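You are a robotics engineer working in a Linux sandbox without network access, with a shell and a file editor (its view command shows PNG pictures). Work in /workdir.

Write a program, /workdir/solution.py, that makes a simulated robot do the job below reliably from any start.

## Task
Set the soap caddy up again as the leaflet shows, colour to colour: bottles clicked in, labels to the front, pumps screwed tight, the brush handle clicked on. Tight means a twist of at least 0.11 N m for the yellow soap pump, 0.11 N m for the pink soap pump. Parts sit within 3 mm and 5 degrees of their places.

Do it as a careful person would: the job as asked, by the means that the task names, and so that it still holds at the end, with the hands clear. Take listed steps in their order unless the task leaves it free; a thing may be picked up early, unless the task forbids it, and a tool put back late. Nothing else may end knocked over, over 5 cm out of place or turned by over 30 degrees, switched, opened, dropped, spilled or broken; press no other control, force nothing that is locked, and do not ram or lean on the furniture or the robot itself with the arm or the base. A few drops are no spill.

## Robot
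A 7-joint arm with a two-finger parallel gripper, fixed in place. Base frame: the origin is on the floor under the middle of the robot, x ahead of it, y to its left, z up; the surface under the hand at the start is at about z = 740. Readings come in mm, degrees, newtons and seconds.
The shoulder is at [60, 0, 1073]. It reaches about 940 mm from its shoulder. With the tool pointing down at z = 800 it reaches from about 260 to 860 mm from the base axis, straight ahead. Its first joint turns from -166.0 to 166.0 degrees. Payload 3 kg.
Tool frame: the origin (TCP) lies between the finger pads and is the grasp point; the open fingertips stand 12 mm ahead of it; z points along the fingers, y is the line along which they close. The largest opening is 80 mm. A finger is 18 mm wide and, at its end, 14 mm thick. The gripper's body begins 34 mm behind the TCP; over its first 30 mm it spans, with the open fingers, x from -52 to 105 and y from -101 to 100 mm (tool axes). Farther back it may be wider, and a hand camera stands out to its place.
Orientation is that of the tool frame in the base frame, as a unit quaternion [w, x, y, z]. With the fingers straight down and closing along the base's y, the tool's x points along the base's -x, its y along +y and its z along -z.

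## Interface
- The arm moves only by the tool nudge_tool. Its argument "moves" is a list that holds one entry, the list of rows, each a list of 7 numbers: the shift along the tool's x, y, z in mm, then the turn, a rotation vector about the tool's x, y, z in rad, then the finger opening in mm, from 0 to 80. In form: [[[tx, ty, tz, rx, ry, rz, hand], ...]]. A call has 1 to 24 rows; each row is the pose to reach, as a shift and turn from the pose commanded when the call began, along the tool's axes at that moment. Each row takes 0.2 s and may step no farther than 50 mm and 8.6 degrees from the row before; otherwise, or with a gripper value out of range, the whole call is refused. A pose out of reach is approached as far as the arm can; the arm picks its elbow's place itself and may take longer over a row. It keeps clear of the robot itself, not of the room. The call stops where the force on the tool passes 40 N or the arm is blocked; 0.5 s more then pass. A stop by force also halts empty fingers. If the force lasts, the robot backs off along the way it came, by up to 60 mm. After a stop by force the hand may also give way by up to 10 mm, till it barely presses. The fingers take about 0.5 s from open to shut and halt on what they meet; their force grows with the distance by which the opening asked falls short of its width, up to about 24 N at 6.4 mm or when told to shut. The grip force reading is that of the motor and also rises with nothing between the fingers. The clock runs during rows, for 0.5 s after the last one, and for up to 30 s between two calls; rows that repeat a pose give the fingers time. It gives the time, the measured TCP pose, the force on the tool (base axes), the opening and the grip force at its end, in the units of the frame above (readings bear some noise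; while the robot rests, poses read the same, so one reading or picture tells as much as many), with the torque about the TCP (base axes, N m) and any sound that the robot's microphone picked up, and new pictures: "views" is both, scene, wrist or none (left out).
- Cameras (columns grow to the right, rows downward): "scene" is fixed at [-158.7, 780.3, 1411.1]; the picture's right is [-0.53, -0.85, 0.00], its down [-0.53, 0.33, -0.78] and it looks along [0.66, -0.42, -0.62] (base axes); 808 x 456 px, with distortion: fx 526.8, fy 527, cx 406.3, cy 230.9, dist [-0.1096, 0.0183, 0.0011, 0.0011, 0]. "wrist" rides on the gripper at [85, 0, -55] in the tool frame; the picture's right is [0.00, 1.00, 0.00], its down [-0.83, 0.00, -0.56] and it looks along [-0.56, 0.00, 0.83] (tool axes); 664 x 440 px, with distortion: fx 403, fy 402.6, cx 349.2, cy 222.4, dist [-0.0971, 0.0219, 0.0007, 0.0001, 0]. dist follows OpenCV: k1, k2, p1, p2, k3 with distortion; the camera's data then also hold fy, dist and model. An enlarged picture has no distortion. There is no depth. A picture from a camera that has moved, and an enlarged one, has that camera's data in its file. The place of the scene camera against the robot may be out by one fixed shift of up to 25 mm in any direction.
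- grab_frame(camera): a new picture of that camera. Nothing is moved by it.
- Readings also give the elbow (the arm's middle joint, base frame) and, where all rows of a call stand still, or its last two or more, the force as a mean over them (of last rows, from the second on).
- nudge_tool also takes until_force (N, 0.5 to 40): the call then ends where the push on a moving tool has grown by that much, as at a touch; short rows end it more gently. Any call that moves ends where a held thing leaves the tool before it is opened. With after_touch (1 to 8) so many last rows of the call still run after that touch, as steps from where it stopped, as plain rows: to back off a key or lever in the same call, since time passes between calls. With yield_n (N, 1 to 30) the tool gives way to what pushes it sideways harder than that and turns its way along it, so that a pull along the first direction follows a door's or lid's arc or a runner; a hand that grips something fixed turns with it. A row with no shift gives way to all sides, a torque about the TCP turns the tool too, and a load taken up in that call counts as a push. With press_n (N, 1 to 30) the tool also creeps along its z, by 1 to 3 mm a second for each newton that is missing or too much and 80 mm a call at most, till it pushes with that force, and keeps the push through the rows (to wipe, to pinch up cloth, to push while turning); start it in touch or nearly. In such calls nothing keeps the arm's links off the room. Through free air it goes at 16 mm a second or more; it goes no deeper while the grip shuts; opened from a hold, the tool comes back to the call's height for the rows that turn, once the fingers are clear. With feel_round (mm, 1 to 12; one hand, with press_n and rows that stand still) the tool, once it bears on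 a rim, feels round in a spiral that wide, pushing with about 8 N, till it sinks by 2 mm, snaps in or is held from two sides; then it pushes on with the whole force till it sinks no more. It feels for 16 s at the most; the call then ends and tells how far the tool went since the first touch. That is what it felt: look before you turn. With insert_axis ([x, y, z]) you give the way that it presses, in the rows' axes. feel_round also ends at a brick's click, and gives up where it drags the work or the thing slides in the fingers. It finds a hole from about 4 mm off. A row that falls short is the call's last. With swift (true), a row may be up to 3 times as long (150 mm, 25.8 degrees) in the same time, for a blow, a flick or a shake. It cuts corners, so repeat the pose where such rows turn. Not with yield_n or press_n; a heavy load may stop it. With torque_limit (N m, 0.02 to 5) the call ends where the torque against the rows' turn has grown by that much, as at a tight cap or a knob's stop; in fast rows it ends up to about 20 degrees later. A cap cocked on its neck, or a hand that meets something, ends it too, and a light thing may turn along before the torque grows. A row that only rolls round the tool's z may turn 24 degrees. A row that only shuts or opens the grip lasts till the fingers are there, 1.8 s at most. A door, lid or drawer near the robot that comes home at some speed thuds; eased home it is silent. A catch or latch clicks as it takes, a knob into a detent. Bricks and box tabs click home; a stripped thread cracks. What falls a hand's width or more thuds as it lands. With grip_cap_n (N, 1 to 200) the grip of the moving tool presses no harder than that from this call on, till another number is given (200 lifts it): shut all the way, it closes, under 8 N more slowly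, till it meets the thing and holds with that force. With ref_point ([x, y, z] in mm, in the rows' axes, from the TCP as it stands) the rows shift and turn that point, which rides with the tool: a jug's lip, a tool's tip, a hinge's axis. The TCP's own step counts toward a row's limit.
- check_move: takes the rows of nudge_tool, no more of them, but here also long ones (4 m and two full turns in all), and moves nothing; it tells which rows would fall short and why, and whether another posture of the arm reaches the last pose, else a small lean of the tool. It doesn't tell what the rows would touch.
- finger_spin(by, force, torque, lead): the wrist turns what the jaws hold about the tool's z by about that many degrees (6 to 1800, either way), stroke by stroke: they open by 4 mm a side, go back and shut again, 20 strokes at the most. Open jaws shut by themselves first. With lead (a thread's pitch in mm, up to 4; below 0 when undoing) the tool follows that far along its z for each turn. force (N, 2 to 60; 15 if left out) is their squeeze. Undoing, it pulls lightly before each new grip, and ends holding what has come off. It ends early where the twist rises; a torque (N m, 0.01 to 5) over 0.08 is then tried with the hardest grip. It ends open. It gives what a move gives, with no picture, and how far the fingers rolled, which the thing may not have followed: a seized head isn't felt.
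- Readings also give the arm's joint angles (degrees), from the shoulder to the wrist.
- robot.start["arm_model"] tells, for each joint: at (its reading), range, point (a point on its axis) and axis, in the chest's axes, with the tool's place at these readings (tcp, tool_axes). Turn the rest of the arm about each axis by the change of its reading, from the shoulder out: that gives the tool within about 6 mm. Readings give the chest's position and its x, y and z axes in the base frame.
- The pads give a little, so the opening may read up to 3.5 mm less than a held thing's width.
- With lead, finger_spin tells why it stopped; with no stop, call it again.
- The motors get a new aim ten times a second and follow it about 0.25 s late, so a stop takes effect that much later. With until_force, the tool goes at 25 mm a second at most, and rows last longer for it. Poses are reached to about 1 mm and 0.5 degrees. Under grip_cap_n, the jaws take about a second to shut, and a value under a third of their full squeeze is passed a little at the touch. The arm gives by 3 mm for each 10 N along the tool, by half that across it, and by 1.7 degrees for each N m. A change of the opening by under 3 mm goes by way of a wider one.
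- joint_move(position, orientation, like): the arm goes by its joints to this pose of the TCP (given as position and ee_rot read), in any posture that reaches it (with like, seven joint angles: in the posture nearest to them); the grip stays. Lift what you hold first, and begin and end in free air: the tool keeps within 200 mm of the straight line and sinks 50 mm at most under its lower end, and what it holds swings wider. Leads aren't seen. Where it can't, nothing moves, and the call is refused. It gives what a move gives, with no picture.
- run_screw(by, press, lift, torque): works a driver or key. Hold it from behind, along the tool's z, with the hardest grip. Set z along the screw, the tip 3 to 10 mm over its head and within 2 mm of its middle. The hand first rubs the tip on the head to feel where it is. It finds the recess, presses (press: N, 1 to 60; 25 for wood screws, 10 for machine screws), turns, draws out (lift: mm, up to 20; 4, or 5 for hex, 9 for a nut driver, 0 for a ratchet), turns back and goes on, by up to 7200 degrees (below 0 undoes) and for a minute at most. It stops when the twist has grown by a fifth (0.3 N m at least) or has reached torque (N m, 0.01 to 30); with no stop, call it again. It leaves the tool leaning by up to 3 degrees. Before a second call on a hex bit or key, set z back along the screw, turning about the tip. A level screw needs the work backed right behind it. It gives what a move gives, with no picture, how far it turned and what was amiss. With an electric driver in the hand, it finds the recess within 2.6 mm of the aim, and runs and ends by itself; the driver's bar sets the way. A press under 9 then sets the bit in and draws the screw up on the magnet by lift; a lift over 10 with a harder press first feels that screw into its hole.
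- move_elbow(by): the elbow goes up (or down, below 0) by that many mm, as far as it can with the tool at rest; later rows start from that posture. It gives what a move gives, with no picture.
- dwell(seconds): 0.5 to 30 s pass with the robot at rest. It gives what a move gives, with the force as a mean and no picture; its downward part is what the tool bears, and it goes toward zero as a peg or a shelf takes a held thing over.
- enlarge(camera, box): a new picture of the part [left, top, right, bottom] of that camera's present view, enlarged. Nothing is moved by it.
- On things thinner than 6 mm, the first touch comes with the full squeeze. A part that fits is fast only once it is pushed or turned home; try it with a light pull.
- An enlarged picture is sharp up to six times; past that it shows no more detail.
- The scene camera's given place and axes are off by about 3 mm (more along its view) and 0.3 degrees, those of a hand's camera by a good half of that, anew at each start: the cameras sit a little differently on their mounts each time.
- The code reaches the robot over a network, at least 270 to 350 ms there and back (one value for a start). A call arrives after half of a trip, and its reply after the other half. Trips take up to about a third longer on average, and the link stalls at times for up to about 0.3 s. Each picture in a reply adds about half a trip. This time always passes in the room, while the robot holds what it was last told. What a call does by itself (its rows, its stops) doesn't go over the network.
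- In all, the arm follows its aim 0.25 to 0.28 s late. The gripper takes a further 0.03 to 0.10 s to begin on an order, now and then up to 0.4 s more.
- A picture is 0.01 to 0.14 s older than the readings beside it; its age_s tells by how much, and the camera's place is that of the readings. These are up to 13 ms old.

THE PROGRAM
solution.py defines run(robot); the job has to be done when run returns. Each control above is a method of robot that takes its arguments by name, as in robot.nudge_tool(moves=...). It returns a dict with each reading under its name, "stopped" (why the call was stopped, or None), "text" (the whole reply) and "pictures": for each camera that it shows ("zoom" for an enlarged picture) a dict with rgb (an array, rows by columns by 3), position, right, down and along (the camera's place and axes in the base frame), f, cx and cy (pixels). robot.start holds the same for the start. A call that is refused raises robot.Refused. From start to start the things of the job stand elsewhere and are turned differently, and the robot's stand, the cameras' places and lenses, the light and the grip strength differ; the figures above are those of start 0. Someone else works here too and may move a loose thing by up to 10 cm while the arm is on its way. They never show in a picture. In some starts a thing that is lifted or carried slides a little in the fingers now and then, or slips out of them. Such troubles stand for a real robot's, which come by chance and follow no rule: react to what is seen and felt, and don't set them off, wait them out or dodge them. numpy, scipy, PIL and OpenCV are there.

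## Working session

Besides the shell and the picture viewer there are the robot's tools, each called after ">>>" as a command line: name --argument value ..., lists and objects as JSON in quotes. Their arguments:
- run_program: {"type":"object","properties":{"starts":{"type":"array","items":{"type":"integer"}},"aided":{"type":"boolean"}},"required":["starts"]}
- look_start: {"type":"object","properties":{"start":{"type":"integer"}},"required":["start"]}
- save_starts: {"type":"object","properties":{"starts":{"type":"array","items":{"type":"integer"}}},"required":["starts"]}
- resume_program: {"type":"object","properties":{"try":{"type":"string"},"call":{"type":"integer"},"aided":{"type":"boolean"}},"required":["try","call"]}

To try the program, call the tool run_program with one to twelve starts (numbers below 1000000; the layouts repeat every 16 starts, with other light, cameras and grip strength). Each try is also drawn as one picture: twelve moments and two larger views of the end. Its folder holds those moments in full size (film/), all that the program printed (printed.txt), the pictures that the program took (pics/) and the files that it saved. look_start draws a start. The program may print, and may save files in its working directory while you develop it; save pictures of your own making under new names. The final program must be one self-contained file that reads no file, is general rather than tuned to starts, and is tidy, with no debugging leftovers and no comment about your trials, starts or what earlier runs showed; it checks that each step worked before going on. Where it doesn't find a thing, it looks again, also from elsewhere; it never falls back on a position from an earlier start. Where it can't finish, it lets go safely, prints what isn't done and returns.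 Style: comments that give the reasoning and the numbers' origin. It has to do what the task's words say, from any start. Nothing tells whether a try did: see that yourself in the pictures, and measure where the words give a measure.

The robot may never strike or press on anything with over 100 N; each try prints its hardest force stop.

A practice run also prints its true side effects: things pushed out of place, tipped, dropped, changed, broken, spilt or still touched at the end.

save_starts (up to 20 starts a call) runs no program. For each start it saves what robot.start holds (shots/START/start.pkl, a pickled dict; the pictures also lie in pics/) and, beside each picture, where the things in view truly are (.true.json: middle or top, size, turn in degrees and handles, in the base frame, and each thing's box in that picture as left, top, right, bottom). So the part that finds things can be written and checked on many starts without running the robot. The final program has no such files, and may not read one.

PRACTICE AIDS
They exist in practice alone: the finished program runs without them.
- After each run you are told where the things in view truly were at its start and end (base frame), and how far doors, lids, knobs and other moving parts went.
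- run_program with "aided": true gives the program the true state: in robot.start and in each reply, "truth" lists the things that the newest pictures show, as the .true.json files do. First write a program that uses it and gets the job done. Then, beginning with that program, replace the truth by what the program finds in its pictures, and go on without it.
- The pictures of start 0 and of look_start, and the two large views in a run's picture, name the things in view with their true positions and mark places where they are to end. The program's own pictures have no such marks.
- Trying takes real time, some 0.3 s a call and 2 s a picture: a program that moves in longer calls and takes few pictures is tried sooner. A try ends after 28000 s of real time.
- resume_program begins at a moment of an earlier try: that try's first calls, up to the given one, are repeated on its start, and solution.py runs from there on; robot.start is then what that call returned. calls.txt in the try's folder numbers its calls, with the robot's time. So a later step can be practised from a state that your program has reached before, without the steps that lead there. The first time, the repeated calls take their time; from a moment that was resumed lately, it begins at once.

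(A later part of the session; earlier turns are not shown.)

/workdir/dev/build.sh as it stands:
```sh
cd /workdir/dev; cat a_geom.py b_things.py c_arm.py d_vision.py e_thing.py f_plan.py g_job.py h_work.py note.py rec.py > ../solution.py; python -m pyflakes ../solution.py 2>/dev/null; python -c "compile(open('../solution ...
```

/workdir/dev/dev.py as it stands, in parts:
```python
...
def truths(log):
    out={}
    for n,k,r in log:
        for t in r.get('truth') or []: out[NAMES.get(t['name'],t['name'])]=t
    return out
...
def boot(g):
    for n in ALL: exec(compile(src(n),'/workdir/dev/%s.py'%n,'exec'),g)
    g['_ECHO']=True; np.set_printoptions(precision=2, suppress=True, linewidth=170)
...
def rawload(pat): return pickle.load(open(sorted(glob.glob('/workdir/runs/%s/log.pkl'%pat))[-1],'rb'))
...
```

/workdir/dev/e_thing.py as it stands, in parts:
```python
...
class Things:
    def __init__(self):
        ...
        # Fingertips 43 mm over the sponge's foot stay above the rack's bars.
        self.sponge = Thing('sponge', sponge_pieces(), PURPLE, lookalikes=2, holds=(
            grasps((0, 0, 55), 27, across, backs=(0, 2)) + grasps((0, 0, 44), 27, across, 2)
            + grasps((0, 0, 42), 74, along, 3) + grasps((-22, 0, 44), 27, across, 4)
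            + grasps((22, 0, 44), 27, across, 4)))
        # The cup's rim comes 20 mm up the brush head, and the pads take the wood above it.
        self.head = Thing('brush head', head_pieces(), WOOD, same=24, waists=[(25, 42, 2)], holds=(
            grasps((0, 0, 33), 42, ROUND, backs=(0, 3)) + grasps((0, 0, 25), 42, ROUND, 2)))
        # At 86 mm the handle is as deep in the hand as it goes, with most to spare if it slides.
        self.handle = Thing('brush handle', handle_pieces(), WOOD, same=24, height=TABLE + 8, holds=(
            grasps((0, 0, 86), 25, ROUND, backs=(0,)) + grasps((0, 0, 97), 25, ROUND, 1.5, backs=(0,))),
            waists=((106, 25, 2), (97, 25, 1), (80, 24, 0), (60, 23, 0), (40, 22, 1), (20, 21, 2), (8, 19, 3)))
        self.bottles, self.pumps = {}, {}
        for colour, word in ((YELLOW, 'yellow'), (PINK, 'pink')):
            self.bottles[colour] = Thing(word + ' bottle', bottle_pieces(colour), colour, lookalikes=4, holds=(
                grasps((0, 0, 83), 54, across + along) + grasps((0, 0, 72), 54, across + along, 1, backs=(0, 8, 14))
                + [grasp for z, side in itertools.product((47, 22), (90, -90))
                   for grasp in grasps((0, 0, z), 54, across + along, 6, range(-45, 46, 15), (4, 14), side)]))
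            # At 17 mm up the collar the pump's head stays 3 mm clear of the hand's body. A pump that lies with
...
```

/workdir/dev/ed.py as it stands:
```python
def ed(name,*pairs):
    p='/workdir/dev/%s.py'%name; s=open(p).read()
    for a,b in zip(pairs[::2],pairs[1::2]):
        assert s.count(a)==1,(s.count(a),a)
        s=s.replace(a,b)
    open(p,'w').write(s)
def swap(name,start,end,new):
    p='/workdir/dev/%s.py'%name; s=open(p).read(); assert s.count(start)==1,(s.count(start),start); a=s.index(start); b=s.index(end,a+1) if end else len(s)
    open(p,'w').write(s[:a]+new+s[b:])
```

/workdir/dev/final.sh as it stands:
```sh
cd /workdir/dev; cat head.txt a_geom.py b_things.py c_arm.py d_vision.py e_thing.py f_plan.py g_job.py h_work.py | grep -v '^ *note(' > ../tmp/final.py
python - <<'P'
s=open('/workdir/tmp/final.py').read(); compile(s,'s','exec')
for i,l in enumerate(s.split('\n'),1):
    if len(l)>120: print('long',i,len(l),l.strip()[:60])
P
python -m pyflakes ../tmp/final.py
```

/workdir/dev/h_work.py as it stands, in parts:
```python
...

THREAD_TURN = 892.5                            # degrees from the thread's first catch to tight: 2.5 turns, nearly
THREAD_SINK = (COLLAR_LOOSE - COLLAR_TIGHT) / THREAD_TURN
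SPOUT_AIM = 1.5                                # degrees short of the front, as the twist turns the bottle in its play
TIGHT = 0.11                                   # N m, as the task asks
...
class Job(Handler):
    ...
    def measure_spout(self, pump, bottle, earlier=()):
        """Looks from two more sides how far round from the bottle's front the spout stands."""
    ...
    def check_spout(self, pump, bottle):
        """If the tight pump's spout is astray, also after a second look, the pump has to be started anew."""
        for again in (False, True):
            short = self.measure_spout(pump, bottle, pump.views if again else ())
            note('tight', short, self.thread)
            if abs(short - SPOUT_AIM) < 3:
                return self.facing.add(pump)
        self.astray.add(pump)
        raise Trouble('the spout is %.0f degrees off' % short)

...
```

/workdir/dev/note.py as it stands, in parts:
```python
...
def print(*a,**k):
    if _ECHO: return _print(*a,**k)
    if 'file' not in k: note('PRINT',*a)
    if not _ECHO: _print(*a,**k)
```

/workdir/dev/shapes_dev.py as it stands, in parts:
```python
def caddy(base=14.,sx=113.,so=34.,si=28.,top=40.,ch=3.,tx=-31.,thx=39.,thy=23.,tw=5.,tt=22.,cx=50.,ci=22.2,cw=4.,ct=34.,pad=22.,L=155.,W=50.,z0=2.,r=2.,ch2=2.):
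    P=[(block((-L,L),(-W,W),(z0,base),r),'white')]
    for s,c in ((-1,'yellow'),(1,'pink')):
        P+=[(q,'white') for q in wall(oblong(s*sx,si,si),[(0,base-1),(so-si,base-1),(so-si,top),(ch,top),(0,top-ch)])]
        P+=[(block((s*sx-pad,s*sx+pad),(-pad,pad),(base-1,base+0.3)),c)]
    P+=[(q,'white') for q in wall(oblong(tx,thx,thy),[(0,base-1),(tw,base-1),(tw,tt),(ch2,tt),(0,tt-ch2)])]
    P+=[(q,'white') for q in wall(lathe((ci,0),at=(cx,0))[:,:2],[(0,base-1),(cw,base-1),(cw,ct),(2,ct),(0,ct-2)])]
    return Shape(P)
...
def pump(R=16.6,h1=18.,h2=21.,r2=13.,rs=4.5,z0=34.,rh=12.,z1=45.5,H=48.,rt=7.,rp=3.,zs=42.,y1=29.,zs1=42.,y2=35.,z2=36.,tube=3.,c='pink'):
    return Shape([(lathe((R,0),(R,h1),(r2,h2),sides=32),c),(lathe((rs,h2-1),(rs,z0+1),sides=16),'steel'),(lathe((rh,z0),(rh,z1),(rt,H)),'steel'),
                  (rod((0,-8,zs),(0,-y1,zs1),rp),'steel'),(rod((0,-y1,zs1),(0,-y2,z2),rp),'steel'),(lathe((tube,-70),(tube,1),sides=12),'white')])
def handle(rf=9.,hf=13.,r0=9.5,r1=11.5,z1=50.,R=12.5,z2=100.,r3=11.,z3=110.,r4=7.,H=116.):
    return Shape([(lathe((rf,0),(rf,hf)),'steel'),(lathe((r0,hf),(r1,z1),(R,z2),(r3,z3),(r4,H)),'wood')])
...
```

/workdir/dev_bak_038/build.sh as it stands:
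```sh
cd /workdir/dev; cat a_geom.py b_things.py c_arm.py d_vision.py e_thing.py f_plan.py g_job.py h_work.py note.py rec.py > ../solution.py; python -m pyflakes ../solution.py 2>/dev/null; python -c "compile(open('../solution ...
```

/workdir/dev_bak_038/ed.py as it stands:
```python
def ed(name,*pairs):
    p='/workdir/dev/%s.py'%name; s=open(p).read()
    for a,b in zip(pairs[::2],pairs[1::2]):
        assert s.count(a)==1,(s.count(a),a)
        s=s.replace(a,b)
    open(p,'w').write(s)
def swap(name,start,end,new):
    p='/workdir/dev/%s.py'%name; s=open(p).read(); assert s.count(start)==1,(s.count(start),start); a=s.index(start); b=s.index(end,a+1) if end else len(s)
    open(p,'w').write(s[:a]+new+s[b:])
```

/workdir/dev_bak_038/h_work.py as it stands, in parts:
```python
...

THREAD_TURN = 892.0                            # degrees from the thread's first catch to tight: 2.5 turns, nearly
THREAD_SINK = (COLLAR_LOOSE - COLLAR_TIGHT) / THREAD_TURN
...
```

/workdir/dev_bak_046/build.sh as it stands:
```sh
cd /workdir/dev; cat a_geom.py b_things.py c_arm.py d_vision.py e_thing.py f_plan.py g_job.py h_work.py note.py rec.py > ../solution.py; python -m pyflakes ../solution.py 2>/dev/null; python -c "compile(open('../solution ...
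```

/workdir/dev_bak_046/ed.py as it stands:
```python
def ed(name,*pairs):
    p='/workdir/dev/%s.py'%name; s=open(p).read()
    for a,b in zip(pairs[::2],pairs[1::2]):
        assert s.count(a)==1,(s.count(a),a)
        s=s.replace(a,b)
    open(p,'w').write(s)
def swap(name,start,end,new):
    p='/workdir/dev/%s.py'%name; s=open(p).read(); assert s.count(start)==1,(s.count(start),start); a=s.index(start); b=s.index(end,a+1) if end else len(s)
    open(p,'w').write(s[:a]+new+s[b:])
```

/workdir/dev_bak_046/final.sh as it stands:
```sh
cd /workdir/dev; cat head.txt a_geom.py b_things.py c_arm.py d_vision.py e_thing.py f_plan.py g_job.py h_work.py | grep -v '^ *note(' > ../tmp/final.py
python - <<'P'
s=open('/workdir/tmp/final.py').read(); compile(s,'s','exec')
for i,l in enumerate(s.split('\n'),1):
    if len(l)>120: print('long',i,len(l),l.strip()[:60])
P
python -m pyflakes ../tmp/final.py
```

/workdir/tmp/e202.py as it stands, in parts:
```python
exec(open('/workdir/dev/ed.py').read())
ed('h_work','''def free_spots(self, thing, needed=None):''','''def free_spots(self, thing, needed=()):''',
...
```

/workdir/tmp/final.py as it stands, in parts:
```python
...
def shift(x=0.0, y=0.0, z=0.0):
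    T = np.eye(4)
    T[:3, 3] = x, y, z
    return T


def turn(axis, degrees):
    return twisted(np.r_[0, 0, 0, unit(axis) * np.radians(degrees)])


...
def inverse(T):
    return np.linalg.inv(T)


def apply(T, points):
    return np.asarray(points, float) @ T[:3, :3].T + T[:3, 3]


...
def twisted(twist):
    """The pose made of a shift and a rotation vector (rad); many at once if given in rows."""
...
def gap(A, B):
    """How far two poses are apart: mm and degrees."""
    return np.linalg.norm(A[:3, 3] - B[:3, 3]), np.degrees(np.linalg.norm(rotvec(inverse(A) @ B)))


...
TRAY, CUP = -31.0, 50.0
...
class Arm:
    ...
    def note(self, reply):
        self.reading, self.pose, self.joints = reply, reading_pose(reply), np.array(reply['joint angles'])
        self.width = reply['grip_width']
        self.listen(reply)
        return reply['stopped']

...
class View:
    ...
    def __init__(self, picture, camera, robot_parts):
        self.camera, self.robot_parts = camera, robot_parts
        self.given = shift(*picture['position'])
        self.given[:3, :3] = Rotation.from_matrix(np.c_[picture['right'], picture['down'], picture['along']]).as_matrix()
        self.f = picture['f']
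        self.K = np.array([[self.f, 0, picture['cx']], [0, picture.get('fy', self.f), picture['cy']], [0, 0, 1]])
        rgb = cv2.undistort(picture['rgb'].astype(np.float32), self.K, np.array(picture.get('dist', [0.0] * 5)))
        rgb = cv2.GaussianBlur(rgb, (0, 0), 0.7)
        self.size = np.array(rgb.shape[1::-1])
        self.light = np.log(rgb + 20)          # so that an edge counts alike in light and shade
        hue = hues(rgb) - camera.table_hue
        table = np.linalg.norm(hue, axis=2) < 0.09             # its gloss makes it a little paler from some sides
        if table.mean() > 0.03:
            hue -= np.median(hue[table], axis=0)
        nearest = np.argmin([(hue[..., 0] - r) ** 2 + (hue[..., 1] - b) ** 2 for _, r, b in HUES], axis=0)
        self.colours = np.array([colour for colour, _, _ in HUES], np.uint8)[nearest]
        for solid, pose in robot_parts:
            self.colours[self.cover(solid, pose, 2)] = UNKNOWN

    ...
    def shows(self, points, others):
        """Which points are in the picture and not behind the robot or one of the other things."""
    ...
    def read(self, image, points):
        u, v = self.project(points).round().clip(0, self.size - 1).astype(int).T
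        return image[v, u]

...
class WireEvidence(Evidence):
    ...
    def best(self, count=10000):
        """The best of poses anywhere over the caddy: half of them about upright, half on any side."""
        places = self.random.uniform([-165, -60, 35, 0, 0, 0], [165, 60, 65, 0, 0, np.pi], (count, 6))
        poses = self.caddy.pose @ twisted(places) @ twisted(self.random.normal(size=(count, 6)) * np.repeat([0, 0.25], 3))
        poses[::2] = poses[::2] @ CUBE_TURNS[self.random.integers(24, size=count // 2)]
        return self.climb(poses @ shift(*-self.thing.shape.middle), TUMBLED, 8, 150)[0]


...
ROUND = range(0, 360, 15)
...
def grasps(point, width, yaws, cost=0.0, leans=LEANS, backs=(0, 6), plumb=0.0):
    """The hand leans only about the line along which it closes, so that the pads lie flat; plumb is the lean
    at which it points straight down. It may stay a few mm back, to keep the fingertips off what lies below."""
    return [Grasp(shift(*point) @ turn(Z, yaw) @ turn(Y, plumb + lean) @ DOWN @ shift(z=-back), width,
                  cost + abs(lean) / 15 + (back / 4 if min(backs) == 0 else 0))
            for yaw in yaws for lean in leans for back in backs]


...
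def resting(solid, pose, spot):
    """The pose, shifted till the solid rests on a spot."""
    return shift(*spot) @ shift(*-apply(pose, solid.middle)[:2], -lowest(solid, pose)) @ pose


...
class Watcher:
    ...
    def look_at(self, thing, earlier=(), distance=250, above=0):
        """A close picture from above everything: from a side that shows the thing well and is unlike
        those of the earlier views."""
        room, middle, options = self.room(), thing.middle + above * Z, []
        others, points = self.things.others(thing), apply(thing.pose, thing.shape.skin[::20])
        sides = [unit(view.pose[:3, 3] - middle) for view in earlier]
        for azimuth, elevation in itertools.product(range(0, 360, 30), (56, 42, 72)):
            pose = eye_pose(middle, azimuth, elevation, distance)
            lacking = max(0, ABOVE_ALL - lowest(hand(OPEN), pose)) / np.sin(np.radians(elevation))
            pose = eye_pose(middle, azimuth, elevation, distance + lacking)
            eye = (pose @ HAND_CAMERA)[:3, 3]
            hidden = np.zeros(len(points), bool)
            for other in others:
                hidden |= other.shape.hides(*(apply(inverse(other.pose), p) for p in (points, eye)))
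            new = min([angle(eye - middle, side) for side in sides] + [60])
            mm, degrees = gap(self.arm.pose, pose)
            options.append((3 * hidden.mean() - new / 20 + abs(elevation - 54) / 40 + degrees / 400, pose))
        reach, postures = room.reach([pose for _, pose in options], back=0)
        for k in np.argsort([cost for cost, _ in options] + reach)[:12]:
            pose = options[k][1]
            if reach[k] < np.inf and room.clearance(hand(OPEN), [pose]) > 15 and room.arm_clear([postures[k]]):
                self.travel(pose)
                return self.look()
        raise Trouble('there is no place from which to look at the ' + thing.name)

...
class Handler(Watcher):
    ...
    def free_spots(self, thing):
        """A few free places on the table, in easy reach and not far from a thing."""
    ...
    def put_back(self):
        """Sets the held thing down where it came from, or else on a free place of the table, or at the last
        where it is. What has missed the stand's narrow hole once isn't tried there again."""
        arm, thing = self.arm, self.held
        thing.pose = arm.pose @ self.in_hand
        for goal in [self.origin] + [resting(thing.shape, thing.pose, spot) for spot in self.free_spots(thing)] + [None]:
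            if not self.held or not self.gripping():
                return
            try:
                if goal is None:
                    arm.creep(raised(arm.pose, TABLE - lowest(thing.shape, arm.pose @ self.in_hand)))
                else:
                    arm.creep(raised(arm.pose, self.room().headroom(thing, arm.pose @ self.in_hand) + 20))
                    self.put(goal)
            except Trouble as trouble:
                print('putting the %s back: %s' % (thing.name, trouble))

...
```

```bash
cd /workdir; export OMP_NUM_THREADS=1 OPENBLAS_NUM_THREADS=1; cat > dev/head.txt <<'E'
"""Sets the soap caddy up as its leaflet shows.

The leaflet's order: rack, sponge with its purple side to the front, brush head, the bottles clicked in on their
colours with the labels to the front, the pumps screwed tight with their spouts to the front, the brush handle.

Every thing has a model of its shape and colours. Colours find it in the pictures, and its edges then give its pose
to about half a millimetre. Grasps and ways are planned against the same models. Each step is checked by sight,
sound or touch, and the robot always does the first step that isn't done, which also makes good what has slipped,
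fallen or been moved.
"""
E
cat > tmp/e203.py <<'E'
exec(open('/workdir/dev/ed.py').read())
ed('d_vision','''        self.given = shift(*picture['position'])
        self.given[:3, :3] = Rotation.from_matrix(np.c_[picture['right'], picture['down'], picture['along']]).as_matrix()
''','''        axes = Rotation.from_matrix(np.c_[picture['right'], picture['down'], picture['along']])
        self.given = twisted([*picture['position'], *axes.as_rotvec()])
''',
'''        poses = self.caddy.pose @ twisted(places) @ twisted(self.random.normal(size=(count, 6)) * np.repeat([0, 0.25], 3))
''','''        tilts = self.random.normal(size=(count, 6)) * np.repeat([0, 0.25], 3)
        poses = self.caddy.pose @ twisted(places) @ twisted(tilts)
''')
ed('h_work','''        for goal in [self.origin] + [resting(thing.shape, thing.pose, spot) for spot in self.free_spots(thing)] + [None]:
''','''        spare = [resting(thing.shape, thing.pose, spot) for spot in self.free_spots(thing)]
        for goal in [self.origin, *spare, None]:
''')
ed('e_thing','''        # At 86 mm the handle is as deep in the hand as it goes, with most to spare if it slides.
''','''        # With the handle taken 92 mm up, the fingertips stay 6 mm over the stand's shelf.
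''','''grasps((0, 0, 86), 25, ROUND, backs=(0,))''','''grasps((0, 0, 92), 25, ROUND, backs=(0,))''')
E
python tmp/e203.py; sed -i '$d' dev/final.sh; cat >> dev/final.sh <<'E'
python - <<'P'
import ast,re,collections
s=open('/workdir/tmp/final.py').read(); t=ast.parse(s)
words=collections.Counter(re.findall(r'\w+',re.sub(r'"""[\s\S]*?"""|#.*','',s)))
defs=set()
for n in ast.walk(t):
    if isinstance(n,(ast.FunctionDef,ast.ClassDef)): defs.add(n.name)
    if isinstance(n,ast.Attribute) and isinstance(n.ctx,ast.Store): defs.add(n.attr)
    if isinstance(n,ast.Name) and isinstance(n.ctx,ast.Store): defs.add(n.id)
    if isinstance(n,ast.alias): defs.add(n.name)
print('once:',[d for d in defs if words[d]<2])
for f in ast.walk(t):
    if isinstance(f,ast.FunctionDef):
        st={n.id for n in ast.walk(f) if isinstance(n,ast.Name) and isinstance(n.ctx,ast.Store)}|{a.arg for a in f.args.args}
        ld={n.id for n in ast.walk(f) if isinstance(n,ast.Name) and isinstance(n.ctx,ast.Load)}
        if st-ld-{'_','self'}: print('unused in',f.name,st-ld)
lo={n.attr for n in ast.walk(t) if isinstance(n,ast.Attribute) and isinstance(n.ctx,ast.Load)}
print('attrs never read',{n.attr for n in ast.walk(t) if isinstance(n,ast.Attribute) and isinstance(n.ctx,ast.Store)}-lo)
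print(len(s.split('\n')),'lines')
P
E
bash dev/final.sh; grep -n "note(" tmp/final.py
```

```text
once: ['numpy']
unused in look_at {'mm', '_'}
attrs never read set()
2269 lines
476:        self.note(robot.start)
479:    def note(self, reply):
493:        stopped = self.note(self.robot.nudge_tool(moves=[rows], **options))
554:            self.note(self.robot.move_elbow(by=300))
565:            self.note(self.robot.joint_move(position=goal[:3, 3].tolist(), orientation=orientation.tolist(),
```

```bash
cd /workdir; cat > tmp/e204.py <<'E'
exec(open('/workdir/dev/ed.py').read())
ed('g_job','''            mm, degrees = gap(self.arm.pose, pose)
''','''            degrees = gap(self.arm.pose, pose)[1]
''')
E
python tmp/e204.py; bash dev/build.sh; cp -r dev dev_bak_048
```

```text
(no output)
```

>>> run_program --starts '[222,223,224,225,226,227,228,229,230,231,232,233]' --aided true

```text
start 222: the program ran to its end; ended at 975 s after 445 calls; force stops 0; side effects: none; picture: runs/048_start222/film.png
truly, at the start (base frame, mm): soap caddy middle [563.0, 352.0, 760.0], turned -34.0 degrees; sponge rack middle [309.0, 403.0, 763.0], turned -153.0 degrees; scouring sponge middle [597.0, 21.0, 768.0], turned -51.0 degrees; brush head middle [449.0, 233.0, 763.0], turned 83.0 degrees; dish soap bottle middle [277.0, 533.0, 796.0], turned -128.0 degrees; yellow soap pump middle [778.0, 254.0, 811.0], turned -73.0 degrees; hand soap bottle middle [422.0, 587.0, 796.0], turned 119.0 degrees; pink soap pump middle [795.0, 201.0, 811.0], turned -73.0 degrees; brush handle middle [821.0, 152.0, 806.0], turned -73.0 degrees
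truly, at the end (base frame, mm): soap caddy middle [563.0, 352.0, 760.0], turned -34.0 degrees; sponge rack middle [537.0, 370.0, 777.0], turned 146.0 degrees; scouring sponge middle [537.0, 370.0, 786.0], turned -34.0 degrees; brush head middle [606.0, 324.0, 777.0], turned 80.0 degrees; dish soap bottle middle [470.0, 415.0, 810.0], turned -35.0 degrees; yellow soap pump middle [464.0, 407.0, 841.0], turned -32.0 degrees; hand soap bottle middle [657.0, 289.0, 810.0], turned -35.0 degrees; pink soap pump middle [652.0, 281.0, 841.0], turned -33.0 degrees; brush handle middle [606.0, 324.0, 848.0], turned -49.0 degrees; drying stand middle [805.0, 204.0, 781.0], turned -72.0 degrees
The caddy is set up.
calls 445 cpu 132

start 223: the program ran to its end; ended at 1039 s after 463 calls; force stops 0; side effects: none; picture: runs/048_start223/film.png
truly, at the start (base frame, mm): soap caddy middle [492.0, 341.0, 760.0], turned -39.0 degrees; sponge rack middle [213.0, 457.0, 763.0], turned -44.0 degrees; scouring sponge middle [608.0, 72.0, 768.0], turned -120.0 degrees; brush head middle [359.0, 263.0, 763.0], turned -164.0 degrees; dish soap bottle middle [313.0, 618.0, 796.0], turned -166.0 degrees; yellow soap pump middle [773.0, 288.0, 811.0], turned -39.0 degrees; hand soap bottle middle [327.0, 507.0, 796.0], turned -30.0 degrees; pink soap pump middle [815.0, 253.0, 811.0], turned -39.0 degrees; brush handle middle [864.0, 226.0, 806.0], turned -39.0 degrees; leaflet middle [612.0, 558.0, 873.0], turned -40.0 degrees
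truly, at the end (base frame, mm): soap caddy middle [492.0, 342.0, 760.0], turned -39.0 degrees; sponge rack middle [468.0, 362.0, 777.0], turned -39.0 degrees; scouring sponge middle [469.0, 363.0, 786.0], turned -39.0 degrees; brush head middle [531.0, 310.0, 777.0], turned -178.0 degrees; dish soap bottle middle [404.0, 412.0, 810.0], turned -40.0 degrees; yellow soap pump middle [397.0, 405.0, 841.0], turned -39.0 degrees; hand soap bottle middle [580.0, 271.0, 810.0], turned -40.0 degrees; pink soap pump middle [573.0, 263.0, 841.0], turned -39.0 degrees; brush handle middle [531.0, 310.0, 848.0], turned -25.0 degrees; leaflet middle [612.0, 558.0, 873.0], turned -40.0 degrees
The caddy is set up.
calls 463 cpu 138

start 224: the program ran to its end; ended at 975 s after 444 calls; force stops 0; side effects: none; picture: runs/048_start224/film.png
truly, at the start (base frame, mm): soap caddy middle [565.0, 379.0, 760.0], turned -144.0 degrees; sponge rack middle [469.0, 534.0, 763.0], turned 162.0 degrees; scouring sponge middle [546.0, 200.0, 768.0], turned -149.0 degrees; brush head middle [332.0, 747.0, 763.0], turned -2.0 degrees; dish soap bottle middle [336.0, 571.0, 796.0], turned 39.0 degrees; yellow soap pump middle [733.0, 341.0, 811.0], turned -70.0 degrees; hand soap bottle middle [404.0, 610.0, 796.0], turned 44.0 degrees; pink soap pump middle [752.0, 289.0, 811.0], turned -70.0 degrees; brush handle middle [781.0, 241.0, 806.0], turned -70.0 degrees
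truly, at the end (base frame, mm): soap caddy middle [565.0, 379.0, 760.0], turned -144.0 degrees; sponge rack middle [592.0, 397.0, 777.0], turned -144.0 degrees; scouring sponge middle [592.0, 397.0, 786.0], turned -144.0 degrees; brush head middle [524.0, 349.0, 777.0], turned -42.0 degrees; dish soap bottle middle [657.0, 445.0, 810.0], turned -145.0 degrees; yellow soap pump middle [651.0, 453.0, 841.0], turned -142.0 degrees; hand soap bottle middle [474.0, 312.0, 810.0], turned -146.0 degrees; pink soap pump middle [468.0, 321.0, 841.0], turned -145.0 degrees; brush handle middle [524.0, 349.0, 848.0], turned -54.0 degrees; drying stand middle [762.0, 293.0, 781.0], turned -70.0 degrees
The caddy is set up.
calls 444 cpu 131

start 225: the program ran to its end; ended at 936 s after 439 calls; force stops 0; side effects: none; picture: runs/048_start225/film.png
truly, at the start (base frame, mm): soap caddy middle [495.0, 371.0, 760.0], turned -41.0 degrees; sponge rack middle [302.0, 379.0, 763.0], turned -15.0 degrees; scouring sponge middle [596.0, 45.0, 768.0], turned 133.0 degrees; brush head middle [542.0, 479.0, 763.0], turned 162.0 degrees; dish soap bottle middle [182.0, 681.0, 796.0], turned 8.0 degrees; yellow soap pump middle [719.0, 277.0, 811.0], turned 57.0 degrees; hand soap bottle middle [321.0, 516.0, 796.0], turned 12.0 degrees; pink soap pump middle [778.0, 221.0, 811.0], turned -38.0 degrees; brush handle middle [828.0, 195.0, 806.0], turned -38.0 degrees; leaflet middle [670.0, 569.0, 873.0], turned -48.0 degrees
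truly, at the end (base frame, mm): soap caddy middle [496.0, 371.0, 760.0], turned -41.0 degrees; sponge rack middle [473.0, 392.0, 777.0], turned -41.0 degrees; scouring sponge middle [474.0, 391.0, 786.0], turned -42.0 degrees; brush head middle [534.0, 338.0, 777.0], turned 128.0 degrees; dish soap bottle middle [411.0, 446.0, 810.0], turned -43.0 degrees; yellow soap pump middle [404.0, 438.0, 841.0], turned -41.0 degrees; hand soap bottle middle [580.0, 296.0, 810.0], turned -44.0 degrees; pink soap pump middle [574.0, 288.0, 841.0], turned -41.0 degrees; brush handle middle [534.0, 338.0, 848.0], turned -13.0 degrees; leaflet middle [670.0, 569.0, 873.0], turned -48.0 degrees
The caddy is set up.
calls 439 cpu 124

start 226: the program ran to its end; ended at 2112 s after 950 calls; force stops 0; side effects: none; picture: runs/048_start226/film.png
truly, at the start (base frame, mm): soap caddy middle [494.0, 249.0, 760.0], turned 32.0 degrees; sponge rack middle [299.0, 452.0, 763.0], turned 139.0 degrees; scouring sponge middle [656.0, 50.0, 768.0], turned 59.0 degrees; brush head middle [487.0, 425.0, 763.0], turned 10.0 degrees; dish soap bottle middle [276.0, 627.0, 796.0], turned -70.0 degrees; yellow soap pump middle [713.0, 225.0, 811.0], turned -69.0 degrees; hand soap bottle middle [383.0, 370.0, 796.0], turned -11.0 degrees; pink soap pump middle [733.0, 173.0, 811.0], turned -69.0 degrees; brush handle middle [762.0, 125.0, 806.0], turned -69.0 degrees; leaflet middle [744.0, 472.0, 873.0], turned -40.0 degrees; drying stand middle [742.0, 177.0, 781.0], turned -69.0 degrees
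truly, at the end (base frame, mm): soap caddy middle [492.0, 248.0, 760.0], turned 32.0 degrees; sponge rack middle [465.0, 231.0, 777.0], turned -149.0 degrees; scouring sponge middle [466.0, 230.0, 786.0], turned 31.0 degrees; brush head middle [534.0, 273.0, 777.0], turned -10.0 degrees; dish soap bottle middle [396.0, 189.0, 810.0], turned 30.0 degrees; yellow soap pump middle [401.0, 180.0, 841.0], turned 31.0 degrees; hand soap bottle middle [588.0, 308.0, 810.0], turned 31.0 degrees; pink soap pump middle [593.0, 299.0, 841.0], turned 33.0 degrees; brush handle middle [534.0, 273.0, 848.0], turned -48.0 degrees; drying stand middle [742.0, 177.0, 781.0], turned -69.0 degrees
yellow pump facing the front: the spout is -2 degrees off
yellow pump facing the front: the spout is 5 degrees off
yellow pump facing the front: the spout is 5 degrees off
The caddy is set up.
calls 950 cpu 186

start 227: the program ran to its end; ended at 1026 s after 465 calls; force stops 0; side effects: none; picture: runs/048_start227/film.png
truly, at the start (base frame, mm): soap caddy middle [414.0, 318.0, 760.0], turned 30.0 degrees; sponge rack middle [292.0, 698.0, 763.0], turned 146.0 degrees; scouring sponge middle [541.0, 111.0, 768.0], turned 138.0 degrees; brush head middle [292.0, 418.0, 763.0], turned -149.0 degrees; dish soap bottle middle [212.0, 619.0, 796.0], turned -135.0 degrees; yellow soap pump middle [661.0, 239.0, 811.0], turned -51.0 degrees; hand soap bottle middle [248.0, 494.0, 796.0], turned -10.0 degrees; pink soap pump middle [695.0, 196.0, 811.0], turned -51.0 degrees; brush handle middle [737.0, 160.0, 806.0], turned -51.0 degrees; leaflet middle [647.0, 515.0, 873.0], turned -52.0 degrees
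truly, at the end (base frame, mm): soap caddy middle [413.0, 317.0, 760.0], turned 30.0 degrees; sponge rack middle [387.0, 301.0, 777.0], turned -150.0 degrees; scouring sponge middle [387.0, 301.0, 786.0], turned 30.0 degrees; brush head middle [456.0, 341.0, 777.0], turned 177.0 degrees; dish soap bottle middle [315.0, 260.0, 810.0], turned 28.0 degrees; yellow soap pump middle [321.0, 251.0, 841.0], turned 34.0 degrees; hand soap bottle middle [510.0, 374.0, 810.0], turned 29.0 degrees; pink soap pump middle [516.0, 366.0, 841.0], turned 31.0 degrees; brush handle middle [456.0, 341.0, 848.0], turned -25.0 degrees; leaflet middle [647.0, 515.0, 873.0], turned -52.0 degrees; drying stand middle [703.0, 203.0, 781.0], turned -51.0 degrees
The caddy is set up.
calls 465 cpu 123

start 228: the program ran to its end; ended at 1028 s after 498 calls; force stops 0; side effects: none; picture: runs/048_start228/film.png
truly, at the start (base frame, mm): soap caddy middle [452.0, 476.0, 760.0], turned -97.0 degrees; sponge rack middle [192.0, 563.0, 763.0], turned 74.0 degrees; scouring sponge middle [608.0, 196.0, 768.0], turned 24.0 degrees; brush head middle [157.0, 685.0, 763.0], turned -61.0 degrees; dish soap bottle middle [302.0, 837.0, 796.0], turned 83.0 degrees; yellow soap pump middle [620.0, 340.0, 811.0], turned -13.0 degrees; hand soap bottle middle [389.0, 736.0, 796.0], turned -150.0 degrees; pink soap pump middle [674.0, 328.0, 811.0], turned -13.0 degrees; brush handle middle [729.0, 326.0, 806.0], turned -13.0 degrees
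truly, at the end (base frame, mm): soap caddy middle [452.0, 475.0, 760.0], turned -97.0 degrees; sponge rack middle [456.0, 506.0, 777.0], turned 84.0 degrees; scouring sponge middle [456.0, 506.0, 786.0], turned -96.0 degrees; brush head middle [447.0, 425.0, 777.0], turned -95.0 degrees; dish soap bottle middle [465.0, 588.0, 810.0], turned -98.0 degrees; yellow soap pump middle [455.0, 589.0, 841.0], turned -96.0 degrees; hand soap bottle middle [439.0, 363.0, 810.0], turned -98.0 degrees; pink soap pump middle [429.0, 364.0, 841.0], turned -96.0 degrees; brush handle middle [447.0, 425.0, 848.0], turned 7.0 degrees; drying stand middle [676.0, 338.0, 781.0], turned -13.0 degrees
rack in place: the thing slipped out of the fingers
The caddy is set up.
calls 498 cpu 144

start 229: the program ran to its end; ended at 1867 s after 808 calls; force stops 0; side effects: none; picture: runs/048_start229/film.png
truly, at the start (base frame, mm): soap caddy middle [379.0, 319.0, 760.0], turned -152.0 degrees; sponge rack middle [133.0, 377.0, 763.0], turned -42.0 degrees; scouring sponge middle [567.0, -29.0, 768.0], turned 3.0 degrees; brush head middle [259.0, 424.0, 763.0], turned -50.0 degrees; dish soap bottle middle [168.0, 455.0, 796.0], turned -84.0 degrees; yellow soap pump middle [539.0, 186.0, 811.0], turned -31.0 degrees; hand soap bottle middle [341.0, 538.0, 796.0], turned -96.0 degrees; pink soap pump middle [586.0, 157.0, 811.0], turned -31.0 degrees; brush handle middle [639.0, 138.0, 806.0], turned -31.0 degrees; drying stand middle [592.0, 166.0, 781.0], turned -31.0 degrees; leaflet middle [652.0, 538.0, 873.0], turned -46.0 degrees
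truly, at the end (base frame, mm): soap caddy middle [379.0, 318.0, 760.0], turned -153.0 degrees; sponge rack middle [406.0, 332.0, 777.0], turned 28.0 degrees; scouring sponge middle [407.0, 333.0, 786.0], turned -153.0 degrees; brush head middle [335.0, 295.0, 777.0], turned -40.0 degrees; dish soap bottle middle [479.0, 370.0, 810.0], turned -154.0 degrees; yellow soap pump middle [474.0, 379.0, 841.0], turned -152.0 degrees; hand soap bottle middle [278.0, 266.0, 810.0], turned -154.0 degrees; pink soap pump middle [274.0, 275.0, 841.0], turned -152.0 degrees; brush handle middle [335.0, 295.0, 848.0], turned -5.0 degrees; leaflet middle [652.0, 538.0, 873.0], turned -46.0 degrees; drying stand middle [592.0, 166.0, 781.0], turned -31.0 degrees
rack in place: the thing slipped out of the fingers
yellow pump facing the front: the spout is -6 degrees off
pink pump facing the front: the spout is -4 degrees off
The caddy is set up.
calls 808 cpu 168

start 230: the program ran to its end; ended at 992 s after 467 calls; force stops 0; side effects: none; picture: runs/048_start230/film.png
truly, at the start (base frame, mm): soap caddy middle [560.0, 293.0, 760.0], turned 60.0 degrees; sponge rack middle [449.0, 567.0, 763.0], turned 118.0 degrees; scouring sponge middle [631.0, 57.0, 768.0], turned 130.0 degrees; brush head middle [404.0, 352.0, 763.0], turned 95.0 degrees; dish soap bottle middle [226.0, 604.0, 796.0], turned -55.0 degrees; yellow soap pump middle [683.0, 103.0, 811.0], turned -34.0 degrees; hand soap bottle middle [327.0, 536.0, 796.0], turned -10.0 degrees; pink soap pump middle [728.0, 73.0, 811.0], turned -34.0 degrees; brush handle middle [779.0, 50.0, 806.0], turned -34.0 degrees
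truly, at the end (base frame, mm): soap caddy middle [560.0, 293.0, 760.0], turned 60.0 degrees; sponge rack middle [545.0, 265.0, 777.0], turned 60.0 degrees; scouring sponge middle [546.0, 265.0, 786.0], turned 60.0 degrees; brush head middle [586.0, 335.0, 777.0], turned 76.0 degrees; dish soap bottle middle [504.0, 195.0, 810.0], turned 62.0 degrees; yellow soap pump middle [513.0, 190.0, 841.0], turned 61.0 degrees; hand soap bottle middle [617.0, 391.0, 810.0], turned 59.0 degrees; pink soap pump middle [626.0, 386.0, 841.0], turned 61.0 degrees; brush handle middle [586.0, 335.0, 848.0], turned -5.0 degrees
The caddy is set up.
calls 467 cpu 129

start 231: the program ran to its end; ended at 1700 s after 800 calls; force stops 0; side effects: none; picture: runs/048_start231/film.png
truly, at the start (base frame, mm): soap caddy middle [530.0, 301.0, 760.0], turned -26.0 degrees; sponge rack middle [501.0, 105.0, 763.0], turned -28.0 degrees; scouring sponge middle [846.0, 161.0, 768.0], turned -171.0 degrees; brush head middle [364.0, 602.0, 763.0], turned 0.0 degrees; dish soap bottle middle [286.0, 427.0, 796.0], turned -6.0 degrees; yellow soap pump middle [573.0, 134.0, 772.0], turned 84.0 degrees; hand soap bottle middle [401.0, 480.0, 796.0], turned 79.0 degrees; pink soap pump middle [733.0, 20.0, 811.0], turned -26.0 degrees; brush handle middle [787.0, 5.0, 806.0], turned -26.0 degrees; drying stand middle [737.0, 29.0, 781.0], turned -26.0 degrees
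truly, at the end (base frame, mm): soap caddy middle [530.0, 301.0, 760.0], turned -26.0 degrees; sponge rack middle [503.0, 315.0, 777.0], turned -26.0 degrees; scouring sponge middle [503.0, 314.0, 786.0], turned -26.0 degrees; brush head middle [575.0, 278.0, 777.0], turned -14.0 degrees; dish soap bottle middle [429.0, 350.0, 810.0], turned -27.0 degrees; yellow soap pump middle [425.0, 341.0, 841.0], turned -24.0 degrees; hand soap bottle middle [632.0, 251.0, 810.0], turned -28.0 degrees; pink soap pump middle [628.0, 242.0, 841.0], turned -24.0 degrees; brush handle middle [575.0, 278.0, 848.0], turned -7.0 degrees; drying stand middle [737.0, 29.0, 781.0], turned -26.0 degrees
pink pump facing the front: the spout is 7 degrees off
The caddy is set up.
calls 800 cpu 197

start 232: the program ran to its end; ended at 1019 s after 459 calls; force stops 0; side effects: none; picture: runs/048_start232/film.png
truly, at the start (base frame, mm): soap caddy middle [536.0, 285.0, 760.0], turned -42.0 degrees; sponge rack middle [431.0, 622.0, 763.0], turned -3.0 degrees; scouring sponge middle [325.0, 257.0, 768.0], turned -95.0 degrees; brush head middle [590.0, 389.0, 763.0], turned 98.0 degrees; dish soap bottle middle [215.0, 566.0, 796.0], turned 164.0 degrees; yellow soap pump middle [762.0, 212.0, 811.0], turned -71.0 degrees; hand soap bottle middle [272.0, 412.0, 796.0], turned -113.0 degrees; pink soap pump middle [780.0, 160.0, 811.0], turned -71.0 degrees; brush handle middle [808.0, 112.0, 806.0], turned -71.0 degrees
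truly, at the end (base frame, mm): soap caddy middle [536.0, 285.0, 760.0], turned -42.0 degrees; sponge rack middle [513.0, 306.0, 777.0], turned -42.0 degrees; scouring sponge middle [514.0, 306.0, 786.0], turned -42.0 degrees; brush head middle [572.0, 252.0, 777.0], turned 61.0 degrees; dish soap bottle middle [453.0, 361.0, 810.0], turned -44.0 degrees; yellow soap pump middle [446.0, 354.0, 841.0], turned -42.0 degrees; hand soap bottle middle [620.0, 209.0, 810.0], turned -44.0 degrees; pink soap pump middle [613.0, 202.0, 841.0], turned -42.0 degrees; brush handle middle [572.0, 252.0, 848.0], turned -56.0 degrees; drying stand middle [790.0, 164.0, 781.0], turned -71.0 degrees
The caddy is set up.
calls 459 cpu 130

start 233: the program ran to its end; ended at 1072 s after 486 calls; force stops 0; side effects: none; picture: runs/048_start233/film.png
truly, at the start (base frame, mm): soap caddy middle [607.0, 467.0, 760.0], turned -35.0 degrees; sponge rack middle [367.0, 482.0, 763.0], turned 149.0 degrees; scouring sponge middle [541.0, 241.0, 768.0], turned 29.0 degrees; brush head middle [322.0, 582.0, 763.0], turned 85.0 degrees; dish soap bottle middle [368.0, 718.0, 796.0], turned 61.0 degrees; yellow soap pump middle [788.0, 266.0, 811.0], turned -26.0 degrees; hand soap bottle middle [403.0, 629.0, 796.0], turned -111.0 degrees; pink soap pump middle [837.0, 242.0, 811.0], turned -26.0 degrees; brush handle middle [891.0, 227.0, 806.0], turned -26.0 degrees
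truly, at the end (base frame, mm): soap caddy middle [607.0, 467.0, 760.0], turned -35.0 degrees; sponge rack middle [582.0, 486.0, 777.0], turned 145.0 degrees; scouring sponge middle [584.0, 484.0, 786.0], turned -35.0 degrees; brush head middle [648.0, 439.0, 777.0], turned -5.0 degrees; dish soap bottle middle [515.0, 532.0, 810.0], turned -37.0 degrees; yellow soap pump middle [509.0, 523.0, 841.0], turned -31.0 degrees; hand soap bottle middle [700.0, 402.0, 810.0], turned -37.0 degrees; pink soap pump middle [694.0, 394.0, 841.0], turned -33.0 degrees; brush handle middle [648.0, 439.0, 848.0], turned -4.0 degrees
brush handle clicked in place: the brush handle has shifted
The caddy is set up.
calls 486 cpu 141
```

```bash
cd /workdir; export OMP_NUM_THREADS=1 OPENBLAS_NUM_THREADS=1; python tmp/t72.py '048*'; python tmp/t80.py '048*'; cat tmp/t80.py; grep -n "spout\|tight\|stroke\|side" runs/048_start227/notes.txt | head -40
```

```text
run start pink short true_short b_before asked b_after b_end p_end
24
[[ 48.  227.    0.    4.3   6.   -2.   -0.4  -2.   -2.    4. ]
 [ 48.  233.    0.    4.    6.   -2.   -0.3  -2.   -2.    4. ]]
short err -0.10208333333333336 0.8759089524919559 true short 2.2916666666666665 1.4571423708371427
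b_after-asked -1.5122222222222224 0.9716140955221286 b_end -1.1666666666666667 1.0671873729054748 p_end 1.3333333333333333 1.4907119849998596 [ 0.61  1.03 -0.3 ]
b_after-asked -1.6947222222222225 0.6072592623652563 b_end -1.5 0.6454972243679028 p_end 0.75 0.82915619758885 [ 0.62  0.22 -0.57]
222 y start+1 cnt896 true891 meas+1.5/+3 | p start+0 cnt892 true891 meas+1.9/+2
223 y start+1 cnt895 true893 meas+0.4/+1 | p start+1 cnt891 true893 meas+1.1/+1
224 y start+2 cnt893 true891 meas+3.1/+4 | p start+1 cnt895 true893 meas+1.4/+1
225 y start+1 cnt892 true892 meas+1.7/+2 | p start-1 cnt892 true889 meas+3.1/+3
226 y start+0 cnt904 true895 meas-2.3/-2 | y start+1 cnt894 true889 meas+4.6/+5 | y start+1 cnt892 true889 meas+5.0/+5 | y start+1 cnt904 true894 meas+0.1/+0 | p start+2 cnt902 true893 meas+3.2/+2
227 y start+1 cnt888 true888 meas+5.2/+6 | p start+0 cnt891 true891 meas+2.7/+2
228 y start+1 cnt893 true892 meas+2.3/+2 | p start+0 cnt891 true892 meas+1.2/+1
229 y start+1 cnt903 true900 meas-6.2/-6 | y start+2 cnt894 true893 meas+1.3/+2 | p start+1 cnt902 true900 meas-4.0/-6 | p start+3 cnt895 true894 meas+1.5/+2
230 y start+0 cnt895 true893 meas+0.6/+0 | p start+0 cnt893 true891 meas+3.0/+2
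231 y start+1 cnt892 true891 meas+1.8/+3 | p start+2 cnt888 true890 meas+5.5/+5 | p start+3 cnt891 true893 meas+4.0/+3
232 y start+1 cnt892 true892 meas+2.5/+2 | p start+1 cnt890 true892 meas+1.8/+2
233 y start+3 cnt893 true890 meas+4.0/+6 | p start+1 cnt891 true891 meas+4.0/+3
exec(open('/workdir/dev/dev.py').read()); boot(globals())
for d in sorted(glob.glob('/workdir/runs/%s_*/notes.txt'%sys.argv[1])):
    run=d.split('/')[-2]; N=open(d).read(); log=rawload(run); out=[]
    def tr(i,name):
        for j in range(min(i,len(log)-1),0,-1):
            for t in log[j][2].get('truth') or []:
                if NAMES.get(t['name'],t['name'])==name: return t
    for m in re.finditer(r'\[(\d+)\] done (\w+) pump on its bottle True\n(?:(?!on its bottle).)*?stroke \S+ (\S+) True(?:(?!on its bottle).)*?\[(\d+)\] tight (\S+) (\S+)',N,re.S):
        a,c,turned,b,short,thread=m.groups(); a=int(a); b=int(b); f=lambda i:wrap(tr(i,c+' pump')['yaw']-tr(i,c+' bottle')['yaw'])
        out.append('%s start%+.0f cnt%.0f true%.0f meas%+.1f/%+.0f'%(c[0],wrap(f(a)-893),float(turned),893+wrap(f(a)-f(b)-893),float(short),f(b)))
    _print(run[9:],' | '.join(out))
72:[225] spout 172.91 892.50
74:[231] stroke 195.00 195.14 False [1.3, 0.5, 3.2] [0.12, -0.05, -0.03] ['pop']
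78:[240] stroke 180.00 375.13 False [0.5, 1.3, 1.2] [0.05, 0.01, -0.03] ['pop']
82:[249] stroke 180.00 555.24 False [0.8, 0.4, -0.6] [0.07, -0.02, -0.01] ['pop']
86:[258] stroke 180.00 735.55 False [0.2, 0.7, 0.5] [0.08, -0.05, 0.04] ['pop']
90:[270] stroke 180.00 887.80 True [0.5, 1.2, -0.7] [0.01, 0.01, 0.0] ['pop']
91:[278] tighten [0.02, 0.06, 0.13, 0.16, 0.12, 0.12, 0.18, 0.16]
95:[281] done yellow pump tight True
98:[293] spout 5.25 892.50
99:[293] tight 5.25 892.50
102:[303] spout 4.30 892.50
103:[303] tight 4.30 892.50
116:[333] spout 174.03 892.50
118:[339] stroke 195.00 195.45 False [2.2, 1.9, 2.6] [0.25, -0.19, -0.02] ['pop']
122:[349] stroke 180.00 375.60 False [2.2, 1.1, 2.0] [0.08, -0.05, -0.02] ['pop']
126:[358] stroke 180.00 555.45 False [1.0, 0.0, 0.7] [0.04, -0.06, 0.04] ['pop']
130:[368] stroke 180.00 735.70 False [1.2, 2.3, 0.5] [0.14, -0.07, 0.02] ['pop']
134:[381] stroke 180.00 891.33 True [0.4, 0.4, 0.4] [0.07, 0.0, 0.01] ['pop']
135:[390] tighten [0.1, 0.07, 0.1, 0.13, 0.15, 0.14, 0.17, 0.13, 0.2]
139:[393] done pink pump tight True
142:[403] spout 2.72 891.92
143:[403] tight 2.72 891.92
145:[403] side 4.06 [0.0, 38.0] [0.0, 16.01, 98.49]
147:[416] side 4.10 [0.0, 38.0] [0.0, 16.01, 98.49]
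```

```bash
cd /workdir; export OMP_NUM_THREADS=1 OPENBLAS_NUM_THREADS=1; cat > tmp/t96.py <<'E'
exec(open('/workdir/dev/dev.py').read()); boot(globals())
rows=[]
for d in sorted(sum((glob.glob('/workdir/runs/%s_*/notes.txt'%a) for a in sys.argv[1:]),[])):
    run=d.split('/')[-2]; N=open(d).read()
    if 'is set up' not in N: continue
    log=rawload(run); tr=truths(log[-25:]); c=tr['caddy']; C=shift(*c['centre'])@turn(Z,c['yaw'])
    f=lambda n,x:(apply(inverse(C),tr[n]['centre'])[:2]-[x,0])
    ms=re.findall(r'measure sponge \[(\S+), (\S+)\]',N)
    r=np.r_[f('rack',TRAY),f('sponge',TRAY),f('brush head',CUP),f('yellow bottle',-113),f('pink bottle',113)]
    rows.append(r)
    if np.hypot(*r[2:4])>1.7 or np.hypot(*r[:2])>2: _print(run,r.round(1),ms)
rows=np.array(rows); _print(len(rows),rows.mean(0),rows.std(0))
E
python tmp/t96.py 045 046 047 048
```

```text
045_start1017 [ 1.   1.   2.4  0.7  0.2 -0.2  0.4  0.5  0.5  0.1] [('1.39', '0.5'), ('1.77', '1.01')]
045_start86 [-0.7 -1.  -0.2 -1.9 -1.6  0.2  0.1 -0.5 -0.1  0.5] [('1.49', '0.41'), ('1.63', '0.57')]
047_start214 [-0.7 -1.   0.3 -2.7 -1.1 -0.7  0.1 -0.5  0.4 -0.4] [('1.74', '0.24'), ('1.84', '1.55')]
048_start223 [-0.2  0.4 -0.1  1.8  0.4 -0.3  0.6 -1.   0.1  0.2] [('2.77', '0.75'), ('2.34', '0.32')]
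048_start224 [-1.4  1.3 -1.4  1.3  0.8  0.2 -0.2  0.7  0.   0.7] [('2.22', '0.95'), ('2.53', '0.86')]
048_start230 [-0.7 -1.  -0.2 -1.9 -0.6 -1.5  0.1 -0.5  0.4 -0.4] [('1.31', '0.26'), ('1.43', '0.54')]
048_start233 [-0.4  1.2  2.4  0.7 -0.4  0.6  0.4  0.5  0.5  0.1] [('1.76', '0.5'), ('1.64', '0.95')]
41 [-0.27  0.21  0.15  0.18 -0.1  -0.06  0.04 -0.01 -0.02  0.1 ] [0.65 0.72 0.83 0.99 0.84 0.73 0.45 0.66 0.44 0.64]
```

```bash
cd /workdir; cat > tmp/e205.py <<'E'
exec(open('/workdir/dev/ed.py').read())
ed('h_work','''THREAD_TURN = 892.5                            #''','''THREAD_TURN = 892.0                            #''',
'''SPOUT_AIM = 1.5                                # degrees short of the front, as the twist turns the bottle in its play''',
'''SPOUT_AIM = 0.5                                # degrees short of the front, as the twist turns the bottle in its play''',
'''        """If the tight pump's spout is astray, also after a second look, the pump has to be started anew."""
        for again in (False, True):
            short = self.measure_spout(pump, bottle, pump.views if again else ())
            note('tight', short, self.thread)
            if abs(short - SPOUT_AIM) < 3:
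''','''        """If the tight pump's spout is astray, it has to be started anew. Of the task's 5 degrees, 2 are kept
        for the error of the measuring; near that limit the spout is looked at twice."""
        for again, limit in ((False, 2), (True, 3)):
            short = self.measure_spout(pump, bottle, pump.views if again else ())
            note('tight', short, self.thread)
            if abs(short - SPOUT_AIM) < limit:
''')
E
python tmp/e205.py; bash dev/build.sh; grep -n "shifted" -B6 runs/048_start233/notes.txt; grep -n "rack" runs/048_start229/notes.txt | head -20; grep -n "PRINT\|aside\|plan" runs/048_start231/notes.txt
```

```text
150-[430] done yellow bottle still clicked in True
151-[430] side 4.66 [-0.0, 38.0] [-16.01, 0.0, 88.49]
152-[442] again 7 [-3.7, -2.7, 10.0] ['snap']
153-[445] done pink bottle still clicked in True
154-[445] way brush handle inf
155-[445] plan brush handle 6.21 tilt [-0.0, 32.0] [0.0, 0.0, 97.0]
156:[450] PRINT brush handle clicked in place: the brush handle has shifted
7:[42] way rack inf
8:[42] plan rack 6.79 tilt [0.0, 32.0] [23.0, 0.0, 41.0]
9:[53] PRINT rack in place: the thing slipped out of the fingers
10:[57] done rack in place False
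11:[69] way rack inf
12:[69] done rack found True
13:[69] plan rack 5.43 tilt [0.0, 20.0] [-23.0, 0.0, 41.0]
15:[82] in hand rack 0.87 [-1.03, -0.79, 0.62, 0.12, 0.3, 0.09]
17:[87] in hand rack 0.93 [1.2, -0.04, 0.55, 0.14, 0.23, 0.15]
18:[87] track caddy [1.06, 0.29] 0.04
19:[90] seat rack high -1.09 [-0.1, 0.51] [-0.4, -0.4, 2.2] []
20:[90] seat rack high -1.09 [-0.1, 0.51] [-0.4, -0.4, 2.2] []
21:[101] measure rack [1.05, 0.84] 0.95 [np.float64(0.95), np.float64(0.89), np.float64(0.81), np.float64(0.86), np.float64(0.75), np.float64(0.86), np.float64(0.81), np.float64(0.79), np.float64(0.73)]
22:[101] done rack in place True
29:[118] track caddy [-1.63, -0.42] 0.07
30:[118] track rack [0.27, -0.15] 0.03
41:[149] track caddy [-0.08, 0.2] 0.00
68:[228] track yellow bottle [-0.83, -0.25] 0.09
76:[251] track caddy [0.51, -0.05] 0.23
77:[251] track yellow bottle [-0.19, -1.4] 1.21
11:[59] plan rack 2.04 tilt [0.0, 0.0] [23.0, 0.0, 41.0]
22:[93] plan sponge 3.80 tilt [0.0, -10.0] [0.35, -0.0, 56.97]
34:[124] plan brush head 2.57 tilt [0.0, 0.0] [-0.0, -0.0, 36.0]
45:[158] plan yellow bottle 0.01 tilt [0.0, 0.0] [0.0, 0.0, 83.0]
53:[181] plan pink bottle 0.18 tilt [0.0, 0.0] [0.0, 0.0, 83.0]
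61:[205] aside yellow pump [7.1, 2.14] [429.02, 349.92, 860.0] 0.00 34
68:[228] plan yellow pump 0.38 tilt [0.0, 0.0] [0.0, 0.0, 17.0]
108:[330] plan pink pump 1.85 tilt [0.0, 0.0] [0.0, 0.0, 17.0]
120:[363] plan pink pump 0.11 tilt [0.0, 0.0] [0.0, 0.0, 17.0]
132:[393] plan pink pump 0.10 tilt [0.0, 0.0] [0.0, 0.0, 17.0]
175:[503] PRINT pink pump facing the front: the spout is 7 degrees off
204:[576] plan pink pump 0.12 tilt [0.0, 0.0] [0.0, 0.0, 17.0]
216:[606] plan pink pump 0.10 tilt [0.0, 0.0] [0.0, 0.0, 17.0]
228:[634] plan pink pump 0.10 tilt [0.0, 0.0] [0.0, 0.0, 17.0]
274:[762] plan brush handle 1.14 tilt [0.0, 0.0] [0.0, 0.0, 92.0]
292:[800] PRINT The caddy is set up.
```

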